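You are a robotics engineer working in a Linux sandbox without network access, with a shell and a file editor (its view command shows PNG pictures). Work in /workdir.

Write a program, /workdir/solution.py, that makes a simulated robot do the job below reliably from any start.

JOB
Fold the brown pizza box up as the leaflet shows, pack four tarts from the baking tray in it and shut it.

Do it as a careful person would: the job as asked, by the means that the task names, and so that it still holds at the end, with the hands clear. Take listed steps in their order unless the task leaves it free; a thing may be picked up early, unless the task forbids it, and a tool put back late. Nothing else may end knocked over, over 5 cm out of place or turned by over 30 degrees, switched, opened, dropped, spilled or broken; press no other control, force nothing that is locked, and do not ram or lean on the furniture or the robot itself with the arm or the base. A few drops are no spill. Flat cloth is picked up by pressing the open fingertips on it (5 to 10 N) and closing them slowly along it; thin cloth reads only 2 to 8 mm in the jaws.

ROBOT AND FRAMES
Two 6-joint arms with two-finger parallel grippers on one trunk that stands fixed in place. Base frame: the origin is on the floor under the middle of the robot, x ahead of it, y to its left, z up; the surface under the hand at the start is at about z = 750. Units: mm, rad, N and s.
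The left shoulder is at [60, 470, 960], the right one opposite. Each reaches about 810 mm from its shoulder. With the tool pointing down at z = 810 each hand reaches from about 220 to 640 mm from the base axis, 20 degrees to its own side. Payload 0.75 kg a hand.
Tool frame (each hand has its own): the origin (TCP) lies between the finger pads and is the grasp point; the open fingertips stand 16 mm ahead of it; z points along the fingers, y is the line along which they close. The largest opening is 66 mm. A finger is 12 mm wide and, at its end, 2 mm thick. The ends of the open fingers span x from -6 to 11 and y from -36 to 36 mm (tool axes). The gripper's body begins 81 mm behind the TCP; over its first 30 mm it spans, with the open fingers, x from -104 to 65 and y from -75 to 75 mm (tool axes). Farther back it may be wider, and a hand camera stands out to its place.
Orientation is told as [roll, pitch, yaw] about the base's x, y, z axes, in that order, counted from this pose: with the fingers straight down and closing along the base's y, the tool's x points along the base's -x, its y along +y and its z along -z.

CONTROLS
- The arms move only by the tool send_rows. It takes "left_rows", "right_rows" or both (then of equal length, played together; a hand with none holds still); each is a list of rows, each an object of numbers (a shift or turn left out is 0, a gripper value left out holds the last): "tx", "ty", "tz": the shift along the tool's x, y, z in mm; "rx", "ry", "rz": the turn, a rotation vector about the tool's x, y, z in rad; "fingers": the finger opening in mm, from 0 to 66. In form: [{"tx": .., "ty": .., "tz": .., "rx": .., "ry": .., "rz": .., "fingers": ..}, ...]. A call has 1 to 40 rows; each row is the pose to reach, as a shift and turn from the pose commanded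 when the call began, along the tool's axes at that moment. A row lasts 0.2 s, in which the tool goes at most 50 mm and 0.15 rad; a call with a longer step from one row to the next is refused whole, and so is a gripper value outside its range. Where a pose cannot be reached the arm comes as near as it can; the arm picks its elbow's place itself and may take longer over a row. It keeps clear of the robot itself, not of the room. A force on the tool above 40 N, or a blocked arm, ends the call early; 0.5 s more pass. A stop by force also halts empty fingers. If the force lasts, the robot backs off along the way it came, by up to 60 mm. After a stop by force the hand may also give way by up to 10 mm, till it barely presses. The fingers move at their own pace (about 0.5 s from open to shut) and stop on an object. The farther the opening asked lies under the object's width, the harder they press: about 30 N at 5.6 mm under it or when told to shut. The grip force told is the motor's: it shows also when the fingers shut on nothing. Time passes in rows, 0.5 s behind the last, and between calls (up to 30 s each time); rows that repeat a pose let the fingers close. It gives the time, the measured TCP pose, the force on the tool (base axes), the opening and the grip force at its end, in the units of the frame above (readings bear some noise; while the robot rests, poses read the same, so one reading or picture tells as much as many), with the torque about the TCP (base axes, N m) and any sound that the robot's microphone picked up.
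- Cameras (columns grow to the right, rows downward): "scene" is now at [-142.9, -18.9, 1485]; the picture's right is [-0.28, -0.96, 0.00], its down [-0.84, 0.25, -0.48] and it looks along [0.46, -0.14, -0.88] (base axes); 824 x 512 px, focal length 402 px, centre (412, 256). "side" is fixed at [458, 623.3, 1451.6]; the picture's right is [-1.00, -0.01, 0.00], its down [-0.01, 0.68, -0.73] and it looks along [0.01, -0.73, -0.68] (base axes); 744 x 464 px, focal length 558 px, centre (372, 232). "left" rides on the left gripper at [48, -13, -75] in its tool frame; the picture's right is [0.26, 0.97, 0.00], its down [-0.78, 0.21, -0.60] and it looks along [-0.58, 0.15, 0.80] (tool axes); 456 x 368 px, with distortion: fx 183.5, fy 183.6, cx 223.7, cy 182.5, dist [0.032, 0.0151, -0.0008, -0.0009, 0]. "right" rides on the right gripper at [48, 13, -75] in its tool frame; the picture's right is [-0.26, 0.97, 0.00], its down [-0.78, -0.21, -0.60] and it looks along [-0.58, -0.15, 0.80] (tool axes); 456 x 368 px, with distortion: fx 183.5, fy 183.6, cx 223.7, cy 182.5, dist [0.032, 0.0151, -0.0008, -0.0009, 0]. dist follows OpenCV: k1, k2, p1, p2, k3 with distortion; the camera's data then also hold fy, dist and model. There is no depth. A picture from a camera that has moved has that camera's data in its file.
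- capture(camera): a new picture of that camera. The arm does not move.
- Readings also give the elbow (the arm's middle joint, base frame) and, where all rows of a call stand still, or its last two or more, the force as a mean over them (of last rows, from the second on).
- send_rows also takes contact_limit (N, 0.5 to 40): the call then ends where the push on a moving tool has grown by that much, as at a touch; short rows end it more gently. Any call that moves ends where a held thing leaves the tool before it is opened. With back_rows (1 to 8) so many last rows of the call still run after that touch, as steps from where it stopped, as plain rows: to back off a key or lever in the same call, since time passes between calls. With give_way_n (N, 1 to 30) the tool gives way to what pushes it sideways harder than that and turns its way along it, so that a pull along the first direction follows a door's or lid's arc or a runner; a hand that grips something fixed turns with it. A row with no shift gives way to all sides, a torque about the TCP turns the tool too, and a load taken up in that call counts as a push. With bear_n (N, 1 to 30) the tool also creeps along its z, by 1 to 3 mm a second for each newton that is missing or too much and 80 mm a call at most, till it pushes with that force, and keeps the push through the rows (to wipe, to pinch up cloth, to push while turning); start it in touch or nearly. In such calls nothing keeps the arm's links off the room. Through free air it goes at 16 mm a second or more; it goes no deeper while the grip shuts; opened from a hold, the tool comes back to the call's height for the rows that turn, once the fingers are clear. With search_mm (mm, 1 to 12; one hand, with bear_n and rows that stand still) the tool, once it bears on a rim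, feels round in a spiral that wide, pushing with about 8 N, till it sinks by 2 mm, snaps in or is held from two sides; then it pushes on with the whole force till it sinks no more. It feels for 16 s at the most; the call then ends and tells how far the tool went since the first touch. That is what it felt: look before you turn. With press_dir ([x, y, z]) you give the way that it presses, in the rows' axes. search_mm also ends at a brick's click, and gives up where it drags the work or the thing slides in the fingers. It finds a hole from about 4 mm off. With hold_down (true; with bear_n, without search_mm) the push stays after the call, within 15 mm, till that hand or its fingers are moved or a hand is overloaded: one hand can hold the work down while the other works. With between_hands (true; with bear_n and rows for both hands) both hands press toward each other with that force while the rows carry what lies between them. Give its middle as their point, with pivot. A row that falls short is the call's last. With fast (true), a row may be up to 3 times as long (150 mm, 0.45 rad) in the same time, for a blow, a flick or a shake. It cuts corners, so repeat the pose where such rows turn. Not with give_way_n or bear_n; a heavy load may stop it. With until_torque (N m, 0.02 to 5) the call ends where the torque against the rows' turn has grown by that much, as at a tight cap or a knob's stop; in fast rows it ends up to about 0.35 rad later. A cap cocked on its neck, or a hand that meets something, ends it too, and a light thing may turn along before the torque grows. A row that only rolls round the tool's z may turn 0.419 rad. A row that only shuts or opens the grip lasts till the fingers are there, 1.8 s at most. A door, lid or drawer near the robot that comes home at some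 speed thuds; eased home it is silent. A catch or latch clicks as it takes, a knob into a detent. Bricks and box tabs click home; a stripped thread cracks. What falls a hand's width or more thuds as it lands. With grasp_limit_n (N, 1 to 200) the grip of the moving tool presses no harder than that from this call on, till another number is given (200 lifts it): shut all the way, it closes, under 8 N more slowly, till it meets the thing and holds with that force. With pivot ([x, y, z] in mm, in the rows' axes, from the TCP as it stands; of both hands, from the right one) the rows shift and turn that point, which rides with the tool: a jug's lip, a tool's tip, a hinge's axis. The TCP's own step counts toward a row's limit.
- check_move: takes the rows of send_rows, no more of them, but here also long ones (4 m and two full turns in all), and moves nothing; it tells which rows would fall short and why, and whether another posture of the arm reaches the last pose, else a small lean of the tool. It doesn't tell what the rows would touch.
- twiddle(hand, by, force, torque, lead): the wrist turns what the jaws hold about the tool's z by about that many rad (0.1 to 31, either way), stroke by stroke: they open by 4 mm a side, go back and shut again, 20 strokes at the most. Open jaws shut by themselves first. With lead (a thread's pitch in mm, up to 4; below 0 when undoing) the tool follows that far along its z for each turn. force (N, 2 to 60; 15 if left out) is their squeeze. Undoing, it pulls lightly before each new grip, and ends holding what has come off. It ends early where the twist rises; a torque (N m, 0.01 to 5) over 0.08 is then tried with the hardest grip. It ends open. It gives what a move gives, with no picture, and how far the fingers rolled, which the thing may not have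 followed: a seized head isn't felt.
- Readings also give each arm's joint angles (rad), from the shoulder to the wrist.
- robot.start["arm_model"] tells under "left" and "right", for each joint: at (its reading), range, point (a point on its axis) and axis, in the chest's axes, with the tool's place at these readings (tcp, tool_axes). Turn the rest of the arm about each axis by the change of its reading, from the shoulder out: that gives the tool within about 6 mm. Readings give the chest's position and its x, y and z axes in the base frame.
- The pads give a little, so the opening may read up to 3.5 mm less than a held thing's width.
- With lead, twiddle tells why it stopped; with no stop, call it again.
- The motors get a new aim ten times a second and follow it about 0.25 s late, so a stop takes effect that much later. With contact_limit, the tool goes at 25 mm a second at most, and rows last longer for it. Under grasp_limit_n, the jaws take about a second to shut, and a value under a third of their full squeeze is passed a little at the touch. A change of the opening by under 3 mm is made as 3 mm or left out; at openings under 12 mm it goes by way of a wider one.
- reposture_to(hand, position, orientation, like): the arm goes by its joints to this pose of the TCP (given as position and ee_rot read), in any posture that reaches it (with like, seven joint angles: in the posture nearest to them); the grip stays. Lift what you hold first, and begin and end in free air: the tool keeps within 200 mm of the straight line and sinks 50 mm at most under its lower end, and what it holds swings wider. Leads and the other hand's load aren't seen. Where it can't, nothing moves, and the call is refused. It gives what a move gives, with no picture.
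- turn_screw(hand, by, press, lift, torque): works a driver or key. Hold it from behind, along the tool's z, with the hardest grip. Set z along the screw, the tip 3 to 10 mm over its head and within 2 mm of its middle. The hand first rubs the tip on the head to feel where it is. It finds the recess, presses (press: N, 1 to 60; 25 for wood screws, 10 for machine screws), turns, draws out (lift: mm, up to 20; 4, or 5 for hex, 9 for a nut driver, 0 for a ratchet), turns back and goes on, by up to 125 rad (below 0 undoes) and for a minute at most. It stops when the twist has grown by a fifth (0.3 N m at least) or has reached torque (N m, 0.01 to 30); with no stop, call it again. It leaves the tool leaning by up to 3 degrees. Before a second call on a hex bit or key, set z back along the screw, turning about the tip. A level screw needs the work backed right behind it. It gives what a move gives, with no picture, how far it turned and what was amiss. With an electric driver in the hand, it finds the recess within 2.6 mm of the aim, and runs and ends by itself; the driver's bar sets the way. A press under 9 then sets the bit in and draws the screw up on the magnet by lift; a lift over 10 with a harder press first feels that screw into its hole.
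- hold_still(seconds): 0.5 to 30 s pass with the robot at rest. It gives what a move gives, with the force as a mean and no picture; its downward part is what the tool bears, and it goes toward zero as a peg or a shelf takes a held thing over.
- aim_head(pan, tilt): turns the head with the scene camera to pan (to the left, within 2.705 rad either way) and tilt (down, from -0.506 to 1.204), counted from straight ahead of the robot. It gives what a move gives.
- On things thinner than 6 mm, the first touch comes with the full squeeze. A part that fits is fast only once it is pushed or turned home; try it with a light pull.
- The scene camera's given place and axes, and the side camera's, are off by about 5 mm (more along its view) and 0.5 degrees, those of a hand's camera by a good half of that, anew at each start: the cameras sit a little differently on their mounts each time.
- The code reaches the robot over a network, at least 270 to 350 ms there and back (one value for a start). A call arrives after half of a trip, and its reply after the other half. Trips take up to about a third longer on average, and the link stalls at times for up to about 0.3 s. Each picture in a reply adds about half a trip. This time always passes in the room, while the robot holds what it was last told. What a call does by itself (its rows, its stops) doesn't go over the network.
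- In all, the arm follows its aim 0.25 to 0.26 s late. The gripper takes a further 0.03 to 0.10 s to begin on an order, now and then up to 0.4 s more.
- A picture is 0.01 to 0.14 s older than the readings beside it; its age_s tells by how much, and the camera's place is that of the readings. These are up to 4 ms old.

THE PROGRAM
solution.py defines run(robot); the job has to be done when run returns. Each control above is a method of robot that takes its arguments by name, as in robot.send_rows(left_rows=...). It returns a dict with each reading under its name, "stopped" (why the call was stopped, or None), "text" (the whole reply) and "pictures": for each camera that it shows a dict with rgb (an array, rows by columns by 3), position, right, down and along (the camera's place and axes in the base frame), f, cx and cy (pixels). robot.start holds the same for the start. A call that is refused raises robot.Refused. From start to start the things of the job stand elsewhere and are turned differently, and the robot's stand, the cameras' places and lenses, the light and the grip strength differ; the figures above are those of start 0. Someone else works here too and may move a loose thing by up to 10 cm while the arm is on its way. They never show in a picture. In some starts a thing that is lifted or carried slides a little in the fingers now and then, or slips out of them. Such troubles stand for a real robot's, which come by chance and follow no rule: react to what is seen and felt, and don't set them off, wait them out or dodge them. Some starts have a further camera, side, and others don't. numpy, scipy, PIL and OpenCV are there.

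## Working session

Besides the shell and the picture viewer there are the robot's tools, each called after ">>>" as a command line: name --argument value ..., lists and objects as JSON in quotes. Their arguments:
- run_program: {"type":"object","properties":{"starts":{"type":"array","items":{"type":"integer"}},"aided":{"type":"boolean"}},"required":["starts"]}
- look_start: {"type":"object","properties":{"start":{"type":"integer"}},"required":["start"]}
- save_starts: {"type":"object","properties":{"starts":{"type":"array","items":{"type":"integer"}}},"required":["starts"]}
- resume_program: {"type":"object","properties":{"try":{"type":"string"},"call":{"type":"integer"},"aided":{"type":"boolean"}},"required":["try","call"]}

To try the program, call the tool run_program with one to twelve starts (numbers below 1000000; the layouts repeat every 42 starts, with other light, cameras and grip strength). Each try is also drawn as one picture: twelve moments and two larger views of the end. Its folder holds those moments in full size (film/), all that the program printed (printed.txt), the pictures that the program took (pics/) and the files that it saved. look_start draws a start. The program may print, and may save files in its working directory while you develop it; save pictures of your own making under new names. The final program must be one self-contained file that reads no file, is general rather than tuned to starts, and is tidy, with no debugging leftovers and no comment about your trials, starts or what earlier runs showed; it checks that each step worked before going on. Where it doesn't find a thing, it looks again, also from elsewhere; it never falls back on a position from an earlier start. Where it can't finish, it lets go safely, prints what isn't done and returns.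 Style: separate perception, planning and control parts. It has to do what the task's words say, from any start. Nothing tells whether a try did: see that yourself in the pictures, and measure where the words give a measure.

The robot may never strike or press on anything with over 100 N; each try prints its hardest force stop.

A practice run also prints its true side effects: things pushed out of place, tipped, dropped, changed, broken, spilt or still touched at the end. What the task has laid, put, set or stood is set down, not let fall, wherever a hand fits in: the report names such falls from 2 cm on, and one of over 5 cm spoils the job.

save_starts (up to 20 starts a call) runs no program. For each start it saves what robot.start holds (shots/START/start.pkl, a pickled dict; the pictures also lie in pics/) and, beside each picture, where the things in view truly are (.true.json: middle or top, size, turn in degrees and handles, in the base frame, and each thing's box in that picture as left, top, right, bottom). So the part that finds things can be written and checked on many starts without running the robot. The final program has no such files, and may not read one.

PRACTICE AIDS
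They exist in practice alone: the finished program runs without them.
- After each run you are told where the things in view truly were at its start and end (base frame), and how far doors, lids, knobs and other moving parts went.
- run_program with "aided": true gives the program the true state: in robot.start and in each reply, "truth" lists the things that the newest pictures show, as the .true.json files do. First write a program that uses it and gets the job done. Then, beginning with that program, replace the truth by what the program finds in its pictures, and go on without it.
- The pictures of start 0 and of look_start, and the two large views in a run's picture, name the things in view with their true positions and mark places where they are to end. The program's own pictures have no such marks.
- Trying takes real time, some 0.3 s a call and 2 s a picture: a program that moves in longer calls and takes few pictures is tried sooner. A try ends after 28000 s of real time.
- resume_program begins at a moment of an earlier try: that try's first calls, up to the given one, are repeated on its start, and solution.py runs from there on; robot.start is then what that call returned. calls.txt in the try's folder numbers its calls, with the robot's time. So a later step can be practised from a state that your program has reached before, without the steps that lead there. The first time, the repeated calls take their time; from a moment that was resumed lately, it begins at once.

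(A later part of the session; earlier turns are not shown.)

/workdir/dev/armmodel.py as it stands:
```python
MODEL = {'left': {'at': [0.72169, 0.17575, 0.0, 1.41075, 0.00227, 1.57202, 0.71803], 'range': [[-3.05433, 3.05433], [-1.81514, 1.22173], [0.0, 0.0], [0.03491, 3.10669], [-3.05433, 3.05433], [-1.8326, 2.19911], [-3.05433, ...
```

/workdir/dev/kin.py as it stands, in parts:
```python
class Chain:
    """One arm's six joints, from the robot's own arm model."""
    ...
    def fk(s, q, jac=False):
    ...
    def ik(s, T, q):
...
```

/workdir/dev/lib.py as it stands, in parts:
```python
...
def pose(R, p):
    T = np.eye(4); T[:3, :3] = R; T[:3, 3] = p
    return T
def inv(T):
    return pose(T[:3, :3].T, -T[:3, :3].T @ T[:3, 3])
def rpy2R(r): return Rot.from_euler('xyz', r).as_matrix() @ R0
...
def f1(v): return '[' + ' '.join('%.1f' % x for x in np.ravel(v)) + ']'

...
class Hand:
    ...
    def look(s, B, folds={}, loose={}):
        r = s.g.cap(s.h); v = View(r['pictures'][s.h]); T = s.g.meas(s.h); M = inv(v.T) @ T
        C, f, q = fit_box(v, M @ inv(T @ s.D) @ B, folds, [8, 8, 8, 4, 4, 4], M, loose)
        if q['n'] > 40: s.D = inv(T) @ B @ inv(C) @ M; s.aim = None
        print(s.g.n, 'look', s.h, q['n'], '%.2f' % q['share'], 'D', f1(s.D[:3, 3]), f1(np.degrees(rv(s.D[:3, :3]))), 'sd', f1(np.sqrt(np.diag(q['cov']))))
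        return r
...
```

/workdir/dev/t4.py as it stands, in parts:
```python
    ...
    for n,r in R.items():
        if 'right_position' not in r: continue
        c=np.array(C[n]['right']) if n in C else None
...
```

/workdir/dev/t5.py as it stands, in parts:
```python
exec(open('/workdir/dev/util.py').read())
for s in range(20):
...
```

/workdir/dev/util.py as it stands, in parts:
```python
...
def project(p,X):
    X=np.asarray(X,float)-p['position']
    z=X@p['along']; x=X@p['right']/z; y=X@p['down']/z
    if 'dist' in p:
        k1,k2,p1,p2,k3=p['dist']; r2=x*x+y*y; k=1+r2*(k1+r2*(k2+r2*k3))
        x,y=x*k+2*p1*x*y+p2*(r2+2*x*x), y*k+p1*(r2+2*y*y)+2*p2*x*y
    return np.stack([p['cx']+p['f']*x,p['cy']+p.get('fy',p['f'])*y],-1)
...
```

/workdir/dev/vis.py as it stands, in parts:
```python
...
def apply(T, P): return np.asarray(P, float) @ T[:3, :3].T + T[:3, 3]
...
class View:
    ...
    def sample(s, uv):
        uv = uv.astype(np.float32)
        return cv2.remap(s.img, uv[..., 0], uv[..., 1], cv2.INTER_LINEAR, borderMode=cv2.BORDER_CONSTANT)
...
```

View /workdir/v/m.png

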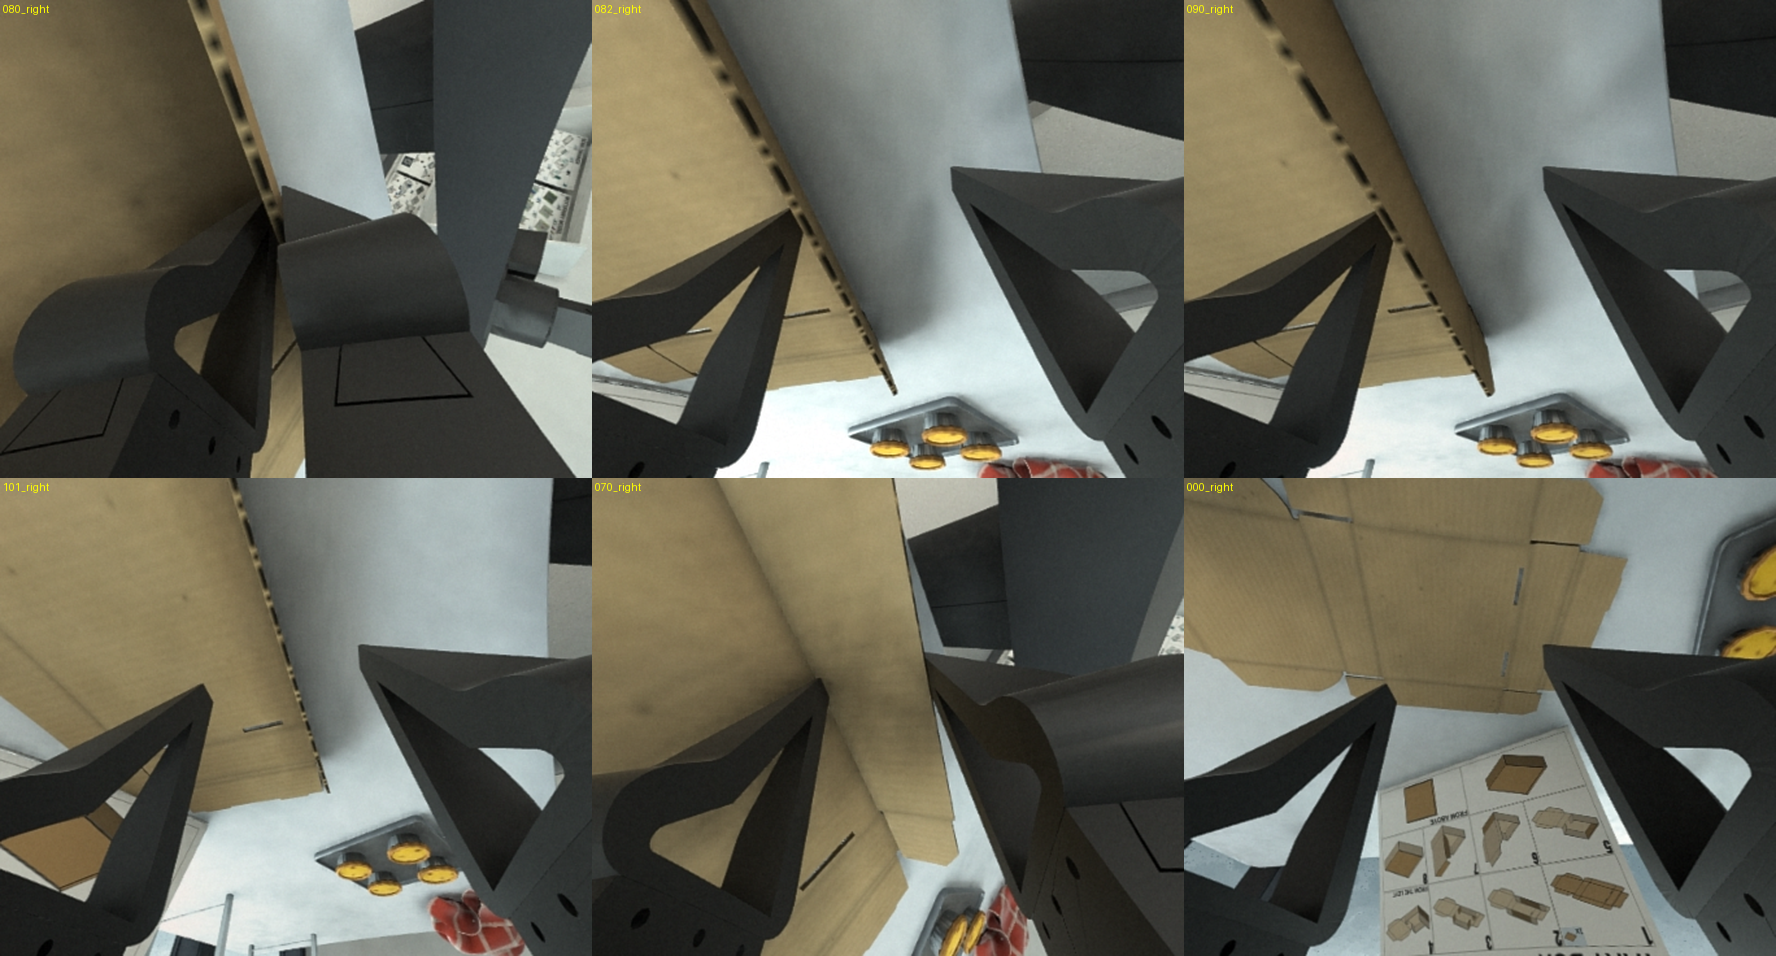

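```bash
cd /workdir; cat > dev/t6.py <<'E'
exec(open('/workdir/dev/util.py').read())
acc={}
for h in ('right','left'):
    ims=[]
    for s in range(20):
        st=pickle.load(open(f'/workdir/shots/{s}/start.pkl','rb'))
        p=st['pictures'][h]; v=View(p); T=pose(rpy2R(st[h+'_ee_rot']),st[h+'_position']); M=inv(T)@v.T
        if s<6 or h=='right': print(h,s,f1(M[:3,3]),np.round(M[:3,2],3),np.round(M[:3,0],3),p['rgb'].shape,'%.1f %.1f %.1f'%(p['f'],p['cx'],p['cy']),st[h+'_width'])
        # picture on the tool plane z=16 as seen from the stated mount
        xs=np.arange(40,-40,-0.2); ys=np.arange(-65,65,0.2); Y,X=np.meshgrid(ys,xs)
        uv=v.project(apply(inv(M),np.stack([X,Y,np.full_like(X,16)],-1)))
        ims.append(v.sample(uv))
    acc[h]=np.array(ims)
pickle.dump(acc,open('/tmp/acc.pkl','wb'))
rows=[]
for h in acc:
    m=acc[h].mean(0); dark=(acc[h].sum(-1)<200).mean(0)
    rows.append(np.hstack([acc[h][2],np.repeat(dark[...,None]*255,3,2),acc[h][5]]))
im=np.vstack(rows).clip(0,255).astype(np.uint8).copy()
for r in range(2):
  for c in range(3):
    for y in (-33,33): cv2.line(im,(c*650+int((y+65)*5),r*400),(c*650+int((y+65)*5),r*400+399),(255,0,0))
    for x in (-6,6,11): cv2.line(im,(c*650,r*400+(40-x)*5),(c*650+649,r*400+(40-x)*5),(0,200,0))
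Image.fromarray(im).save('/workdir/v/m.png')
E
python3 dev/t6.py
```

```text
right 0 [46.8 13.0 -73.6] [-0.576 -0.153  0.803] [-0.255  0.967  0.001] (368, 456, 3) 183.5 223.7 182.5 66.0
right 1 [47.0 13.6 -73.2] [-0.577 -0.151  0.803] [-0.256  0.967 -0.003] (368, 456, 3) 183.5 223.7 182.5 66.0
right 2 [48.0 13.7 -73.5] [-0.576 -0.154  0.803] [-0.256  0.967  0.001] (368, 456, 3) 183.5 223.7 182.5 65.9
right 3 [47.8 13.8 -73.4] [-0.576 -0.152  0.803] [-0.257  0.966 -0.001] (368, 456, 3) 183.5 223.7 182.5 65.9
right 4 [49.4 13.4 -73.5] [-0.578 -0.152  0.802] [-0.256  0.967 -0.001] (368, 456, 3) 183.5 223.7 182.5 66.1
right 5 [48.3 14.0 -73.2] [-0.577 -0.152  0.803] [-0.255  0.967 -0.   ] (368, 456, 3) 183.5 223.7 182.5 66.0
right 6 [47.1 11.8 -73.5] [-0.577 -0.152  0.802] [-0.256  0.967 -0.001] (368, 456, 3) 183.5 223.7 182.5 66.1
right 7 [49.5 13.1 -73.4] [-0.577 -0.153  0.802] [-0.256  0.967 -0.   ] (368, 456, 3) 183.5 223.7 182.5 66.0
right 8 [48.6 12.1 -73.6] [-0.577 -0.154  0.802] [-0.256  0.967  0.002] (368, 456, 3) 183.5 223.7 182.5 65.9
right 9 [48.1 13.9 -73.9] [-0.577 -0.153  0.802] [-0.255  0.967  0.001] (368, 456, 3) 183.5 223.7 182.5 66.0
right 10 [48.6 12.0 -73.8] [-0.577 -0.154  0.802] [-0.257  0.966  0.001] (368, 456, 3) 183.5 223.7 182.5 65.9
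right 11 [47.0 11.5 -73.2] [-0.578 -0.152  0.802] [-0.256  0.967 -0.001] (368, 456, 3) 183.5 223.7 182.5 66.0
right 12 [48.2 14.0 -73.8] [-0.577 -0.153  0.802] [-0.256  0.967  0.001] (368, 456, 3) 183.5 223.7 182.5 65.9
right 13 [47.6 13.9 -73.7] [-0.575 -0.153  0.803] [-0.256  0.967  0.001] (368, 456, 3) 183.5 223.7 182.5 65.9
right 14 [47.3 12.2 -73.9] [-0.577 -0.153  0.802] [-0.256  0.967  0.   ] (368, 456, 3) 183.5 223.7 182.5 66.0
right 15 [49.2 12.4 -73.9] [-0.577 -0.152  0.802] [-0.255  0.967  0.   ] (368, 456, 3) 183.5 223.7 182.5 65.9
right 16 [47.9 11.7 -73.5] [-0.578 -0.153  0.802] [-0.256  0.967  0.   ] (368, 456, 3) 183.5 223.7 182.5 66.0
right 17 [48.6 13.8 -73.7] [-0.576 -0.153  0.803] [-0.256  0.967 -0.   ] (368, 456, 3) 183.5 223.7 182.5 65.9
right 18 [48.8 12.0 -73.7] [-0.577 -0.152  0.803] [-0.256  0.967 -0.001] (368, 456, 3) 183.5 223.7 182.5 65.9
right 19 [49.5 12.3 -73.1] [-0.578 -0.152  0.802] [-0.257  0.967 -0.002] (368, 456, 3) 183.5 223.7 182.5 66.0
left 0 [47.7 -13.4 -74.6] [-0.577  0.155  0.802] [ 0.257  0.966 -0.001] (368, 456, 3) 183.5 223.7 182.5 66.0
left 1 [47.5 -13.3 -74.6] [-0.577  0.154  0.802] [ 0.256  0.967 -0.002] (368, 456, 3) 183.5 223.7 182.5 66.0
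left 2 [47.8 -12.8 -74.7] [-0.577  0.153  0.802] [0.257 0.966 0.001] (368, 456, 3) 183.5 223.7 182.5 65.9
left 3 [47.7 -12.5 -74.5] [-0.577  0.153  0.802] [ 0.255  0.967 -0.001] (368, 456, 3) 183.5 223.7 182.5 65.9
left 4 [48.1 -12.0 -74.4] [-0.577  0.154  0.802] [ 0.256  0.967 -0.001] (368, 456, 3) 183.5 223.7 182.5 66.1
left 5 [47.5 -12.4 -74.5] [-0.577  0.154  0.802] [ 0.256  0.967 -0.   ] (368, 456, 3) 183.5 223.7 182.5 66.0
```

View /workdir/v/m.png

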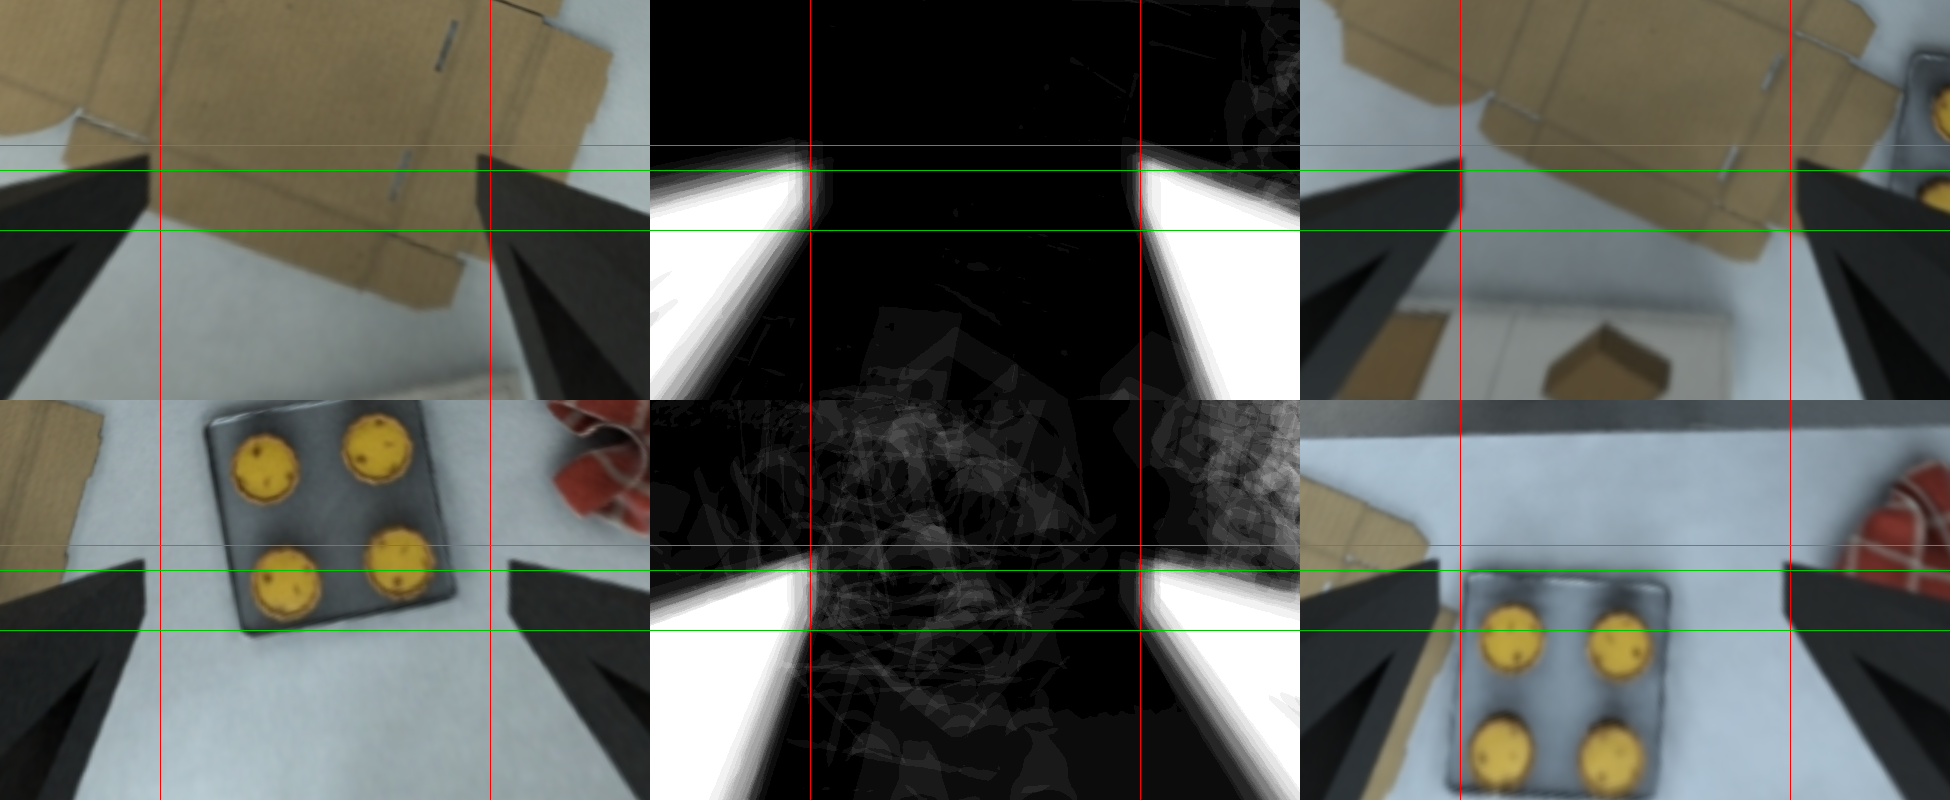

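```bash
cd /workdir; cat > dev/t7.py <<'E'
exec(open('/workdir/dev/util.py').read())
from scipy.optimize import least_squares
def lines(g,w):
    xa,ea,ga,xc,ec,gc=g; P=[];D=[];O=[]
    for sg in (1,-1):
        for s in np.arange(2,23,2.): P.append((xa+ea*s,sg*(w/2+1+ga*s),16-s)); D.append((ea,sg*ga,-1)); O.append((1,0,0))
        for x in np.arange(xc+2,xa-1.9,(xa-xc-4)/6)[:7]: P.append((x,sg*w/2,16)); D.append((1,0,0)); O.append((0,-sg,0))
        for s in np.arange(2,23,2.): P.append((xc-ec*s,sg*(w/2+gc*s),16-s)); D.append((-ec,sg*gc,-1)); O.append((-1,0,0))
    return np.array(P),np.array(D),np.array(O)
def proj(v,M,t,P): return v.project(apply(inv(M),P-t))
def measure(v,M,t,g,w,reach):
    P,D,O=lines(g,w); uv=proj(v,M,t,P); d=proj(v,M,t,P+D)-uv; n=np.c_[d[:,1],-d[:,0]]; n/=np.linalg.norm(n,axis=1)[:,None]
    n*=np.sign(np.sum(n*(proj(v,M,t,P+O)-uv),1))[:,None]
    tt=np.arange(-reach-3,reach+3.01,.5); prof=v.sample(uv[:,None]+n[:,None]*tt[None,:,None]).sum(-1)
    a,b=prof[:,:-12],prof[:,12:]
    sc=(b-a)/(b+a+30); gr=np.abs(prof[:,7:-5]-prof[:,5:-7])
    j=(np.where(sc>0.25,1,0)*gr/(a+60)).argmax(1); r=np.arange(len(j))
    win=prof[r[:,None],j[:,None]+6+np.arange(-5,6)]; mix=(b[r,j][:,None]-win)/(b[r,j]-a[r,j]+1e-6)[:,None]
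    off=tt[6:-6][j]-2.75+.5*np.clip(mix,0,1).sum(1)
    return uv+n*off[:,None],n,sc[r,j]>0.25
data=[]
for h in ('right','left'):
    for s in range(20):
        st=pickle.load(open(f'/workdir/shots/{s}/start.pkl','rb'))
        v=View(st['pictures'][h]); T=pose(rpy2R(st[h+'_ee_rot']),st[h+'_position']); data.append((v,inv(T)@v.T,66.))
g=np.array([9,.28,.22,-2.5,.29,.1]); ts=np.zeros((len(data),3))
for reach in (14,8,4,3,3):
    ms=[measure(v,M,t,g,w,reach) for (v,M,w),t in zip(data,ts)]
    def res(i,t,g):
        v,M,w=data[i]; u,n,ok=ms[i]; return np.sum((proj(v,M,t,lines(g,w)[0])-u)*n,1)*ok
    for it in range(2):
        for i in range(len(data)): ts[i]=least_squares(lambda t:np.r_[res(i,t,g),t/8],ts[i],loss='cauchy',f_scale=max(.5,reach/5)).x
        if reach<10:
            d=ts[:,0].mean(); ts[:,0]-=d; g[0]-=d; g[3]-=d
            g=least_squares(lambda g:np.concatenate([res(i,ts[i],g) for i in range(len(data))]),g,loss='cauchy',f_scale=.5).x
    print(reach,np.round(g,3))
for i in range(len(data)):
    r=res(i,ts[i],g); print(i,f1(ts[i]),'cam axes',f1(data[i][1][:3,:3].T@ts[i]),'abs',f1(data[i][1][:3,3]+ts[i]),ms[i][2].sum(),'%.2f'%np.sqrt(np.median(r[ms[i][2]]**2)))
print(ts[:20].mean(0),ts[20:].mean(0),ts.std(0))
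E
time python3 dev/t7.py
```

```text
14 [ 9.    0.28  0.22 -2.5   0.29  0.1 ]
8 [ 8.869  0.194  0.477 -1.413  0.339  0.091]
4 [ 8.831  0.164  0.565 -1.316  0.346  0.092]
3 [ 8.82   0.163  0.566 -1.311  0.349  0.094]
3 [ 8.819  0.163  0.567 -1.311  0.35   0.095]
0 [0.4 0.7 2.0] cam axes [0.6 -1.7 1.3] abs [47.2 13.7 -71.6] 58 0.12
1 [2.8 -1.5 -1.1] cam axes [-2.1 -1.2 -2.3] abs [49.8 12.1 -74.3] 58 0.08
2 [-0.2 2.7 -0.7] cam axes [2.6 0.0 -0.9] abs [47.8 16.4 -74.3] 58 0.13
3 [-0.6 1.9 2.1] cam axes [2.0 -1.2 1.8] abs [47.1 15.7 -71.2] 58 0.34
4 [-1.0 1.6 0.5] cam axes [1.8 0.2 0.7] abs [48.4 15.0 -73.1] 58 0.10
5 [-0.1 -0.9 1.1] cam axes [-0.9 -0.3 1.1] abs [48.2 13.1 -72.1] 54 0.08
6 [3.5 -0.2 -0.4] cam axes [-1.1 -2.5 -2.3] abs [50.6 11.6 -73.9] 54 0.12
7 [-3.6 3.8 -1.9] cam axes [4.6 3.1 -0.1] abs [45.9 16.9 -75.3] 58 0.19
8 [0.3 0.9 0.5] cam axes [0.8 -0.7 0.1] abs [48.9 13.0 -73.1] 58 0.20
9 [-0.6 -1.8 0.7] cam axes [-1.6 0.4 1.2] abs [47.5 12.0 -73.2] 57 0.10
10 [1.5 -0.7 -0.6] cam axes [-1.1 -0.7 -1.2] abs [50.1 11.3 -74.3] 58 0.14
11 [2.7 0.9 -1.3] cam axes [0.2 -1.5 -2.7] abs [49.7 12.3 -74.5] 58 0.08
12 [2.1 -2.1 -2.3] cam axes [-2.6 0.2 -2.8] abs [50.3 11.9 -76.1] 58 0.12
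13 [0.1 0.5 0.9] cam axes [0.5 -0.7 0.6] abs [47.6 14.4 -72.8] 57 0.18
14 [-2.6 2.6 3.9] cam axes [3.2 -0.8 4.3] abs [44.7 14.8 -70.0] 58 0.17
15 [-3.8 0.6 -0.1] cam axes [1.5 2.9 2.1] abs [45.3 13.0 -74.0] 57 0.09
16 [-0.7 -1.8 6.1] cam axes [-1.6 -2.8 5.6] abs [47.2 9.8 -67.4] 58 0.08
17 [2.6 -2.0 -5.7] cam axes [-2.6 1.8 -5.7] abs [51.2 11.8 -79.4] 58 0.09
18 [-1.2 -0.1 -5.1] cam axes [0.2 4.0 -3.4] abs [47.6 11.9 -78.8] 58 0.09
19 [-1.4 0.0 -0.3] cam axes [0.4 1.2 0.5] abs [48.1 12.3 -73.4] 58 0.15
20 [1.3 -0.7 -2.5] cam axes [-0.4 0.3 -2.9] abs [49.0 -14.2 -77.1] 56 0.14
21 [2.1 0.4 1.3] cam axes [0.9 -2.3 -0.1] abs [49.6 -12.9 -73.3] 58 0.15
22 [-3.1 1.0 8.4] cam axes [0.1 -2.4 8.7] abs [44.7 -11.9 -66.3] 58 0.10
23 [2.5 2.5 1.1] cam axes [3.1 -2.1 -0.1] abs [50.1 -10.0 -73.4] 58 0.23
24 [1.5 -1.0 -3.4] cam axes [-0.6 0.7 -3.7] abs [49.6 -13.0 -77.8] 57 0.15
25 [-1.1 3.3 3.5] cam axes [2.9 -0.6 4.0] abs [46.4 -9.1 -71.0] 54 0.16
26 [0.6 -1.6 0.2] cam axes [-1.4 -0.9 -0.4] abs [49.0 -15.0 -74.4] 48 0.13
27 [-0.7 -1.8 0.5] cam axes [-1.9 -0.1 0.5] abs [47.5 -13.9 -73.9] 58 0.12
28 [-2.0 -3.4 -2.4] cam axes [-3.8 2.3 -1.3] abs [46.7 -16.1 -76.8] 56 0.17
29 [-1.7 -1.7 1.3] cam axes [-2.0 0.2 1.8] abs [45.8 -14.5 -73.1] 57 0.09
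30 [-1.9 -3.8 -0.9] cam axes [-4.2 1.2 -0.2] abs [47.3 -16.7 -75.3] 55 0.15
31 [1.3 0.0 1.5] cam axes [0.4 -1.9 0.5] abs [49.9 -13.5 -72.7] 58 0.10
32 [3.2 -0.8 -2.5] cam axes [0.0 -1.2 -4.0] abs [50.7 -13.7 -76.7] 58 0.11
33 [-2.9 1.3 1.0] cam axes [0.5 1.9 2.7] abs [44.7 -11.9 -73.3] 58 0.10
34 [-3.0 1.9 7.0] cam axes [1.1 -1.4 7.7] abs [45.5 -11.4 -67.6] 58 0.08
35 [-0.6 -0.3 3.6] cam axes [-0.4 -1.7 3.2] abs [48.0 -12.7 -71.0] 58 0.10
36 [2.1 2.4 -5.5] cam axes [2.9 2.2 -5.3] abs [50.8 -10.8 -79.8] 52 0.09
37 [1.1 0.0 -2.6] cam axes [0.3 0.7 -2.8] abs [48.8 -11.9 -77.1] 55 0.17
38 [1.2 1.5 -5.9] cam axes [1.7 2.9 -5.2] abs [50.0 -11.3 -80.3] 48 0.12
39 [-0.2 -1.1 -0.0] cam axes [-1.1 -0.0 -0.1] abs [48.4 -13.2 -74.3] 57 0.20
[ 0.01313942  0.25220906 -0.08336989] [-0.01313942 -0.09200777  0.18330773] [1.96630518 1.77627135 3.12444819]
real	0m2.652s
user	0m4.043s
sys	0m0.174s
```

```bash
cd /workdir; cat > dev/t8.py <<'E'
exec(open('/workdir/dev/util.py').read())
exec(open('/workdir/dev/armmodel.py').read())
K=Chain(MODEL['right'],np.array([0,0,960.]))
rows=[]
for run in ('005','006','007','008','009'):
    d=glob.glob(f'/workdir/runs/{run}*')[0]
    try: R=pickle.load(open(d+'/reads.pkl','rb')); C=pickle.load(open(d+'/cmd.pkl','rb'))
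    except Exception as e: print(run,e); continue
    stopped=False
    for n,r in R.items():
        if 'right_position' not in r or n not in C: continue
        stopped|=bool(r['stopped'])
        if stopped: continue
        q=K.ik(pose(rpy2R(r['right_ee_rot']),r['right_position']),np.array(r['right_joint angles'])[K.USED])
        qc=K.ik(np.array(C[n]['right']),q); T,J=K.fk(q,True)
        tau=J[:3].T@np.array(r['right_force'])/1000+J[3:].T@np.array(r['right_ft_torque'])
        rows.append(np.r_[qc-q,tau,q])
A=np.array(rows); print(len(A))
for j in range(6):
    X=np.c_[A[:,j],np.ones(len(A))]; c,res,_,_=np.linalg.lstsq(X,-A[:,6+j],rcond=None)
    print(j,'KP %.1f off %.2f'%tuple(c),'rms %.3f'%np.sqrt(res[0]/len(A)),'tau range',np.round([A[:,6+j].min(),A[:,6+j].max()],2),'lag range',np.round(1000*np.array([A[:,j].min(),A[:,j].max()])))
import itertools
im=np.full((400,1500,3),255,np.uint8)
for j in range(6):
    x=A[:,j]; y=-A[:,6+j]
    for a,b in zip(x,y): cv2.circle(im,(int(j*250+20+210*(a-x.min())/np.ptp(x)),int(380-360*(b-y.min())/np.ptp(y))),2,(0,0,0),-1)
Image.fromarray(im).save('/workdir/v/m.png')
E
python3 dev/t8.py
```

```text
75
0 KP 68.7 off 0.03 rms 0.267 tau range [-2.31  2.36] lag range [-32.  28.]
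1 KP 189.2 off 3.69 rms 1.987 tau range [-15.21   0.85] lag range [-37.  43.]
2 KP 176.7 off 1.45 rms 1.095 tau range [-10.51   1.47] lag range [-18.  27.]
3 KP 42.3 off -0.13 rms 0.290 tau range [-0.78  1.93] lag range [-22.  17.]
4 KP 59.4 off -0.14 rms 0.792 tau range [-2.22  2.81] lag range [-25.  20.]
5 KP 4.6 off -0.00 rms 0.047 tau range [-0.19  0.11] lag range [-19.  23.]
```

View /workdir/v/m.png

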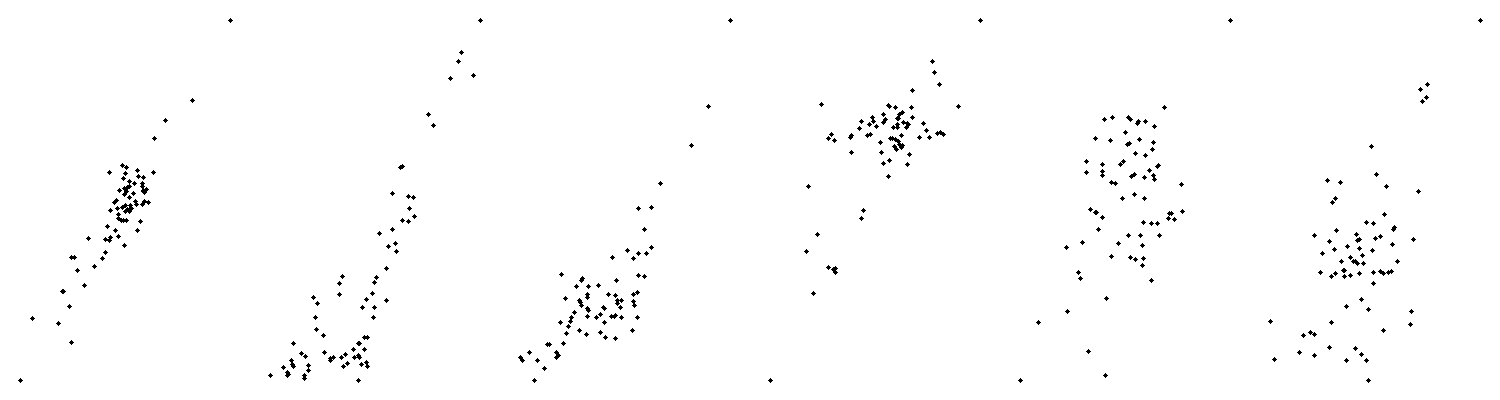

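```bash
cd /workdir; cat > dev/t9.py <<'E'
exec(open('/workdir/dev/util.py').read())
ims=[]
for s in range(20):
    st=pickle.load(open(f'/workdir/shots/{s}/start.pkl','rb')); v=View(st['pictures']['scene'])
    xs=np.arange(900,50,-4.); ys=np.arange(600,-1000,-4.); Y,X=np.meshgrid(ys,xs)
    im=v.sample(v.project(apply(inv(v.T),np.stack([X,Y,np.full_like(X,750)],-1)))).clip(0,255)
    im=(255*(im/255)**0.7).astype(np.uint8).copy()
    cv2.circle(im,(int((600+470)/4),int((900-60)/4)),int(550/4),(255,0,0)); cv2.circle(im,(int((600-470)/4),int((900-60)/4)),int(650/4),(0,255,0))
    cv2.putText(im,str(s),(3,15),0,.5,(255,255,0)); ims.append(im)
Image.fromarray(np.vstack([np.hstack(ims[i:i+4]) for i in range(0,20,4)])).save('/workdir/v/m.png')
E
python3 dev/t9.py
```

```text
(no output)
```

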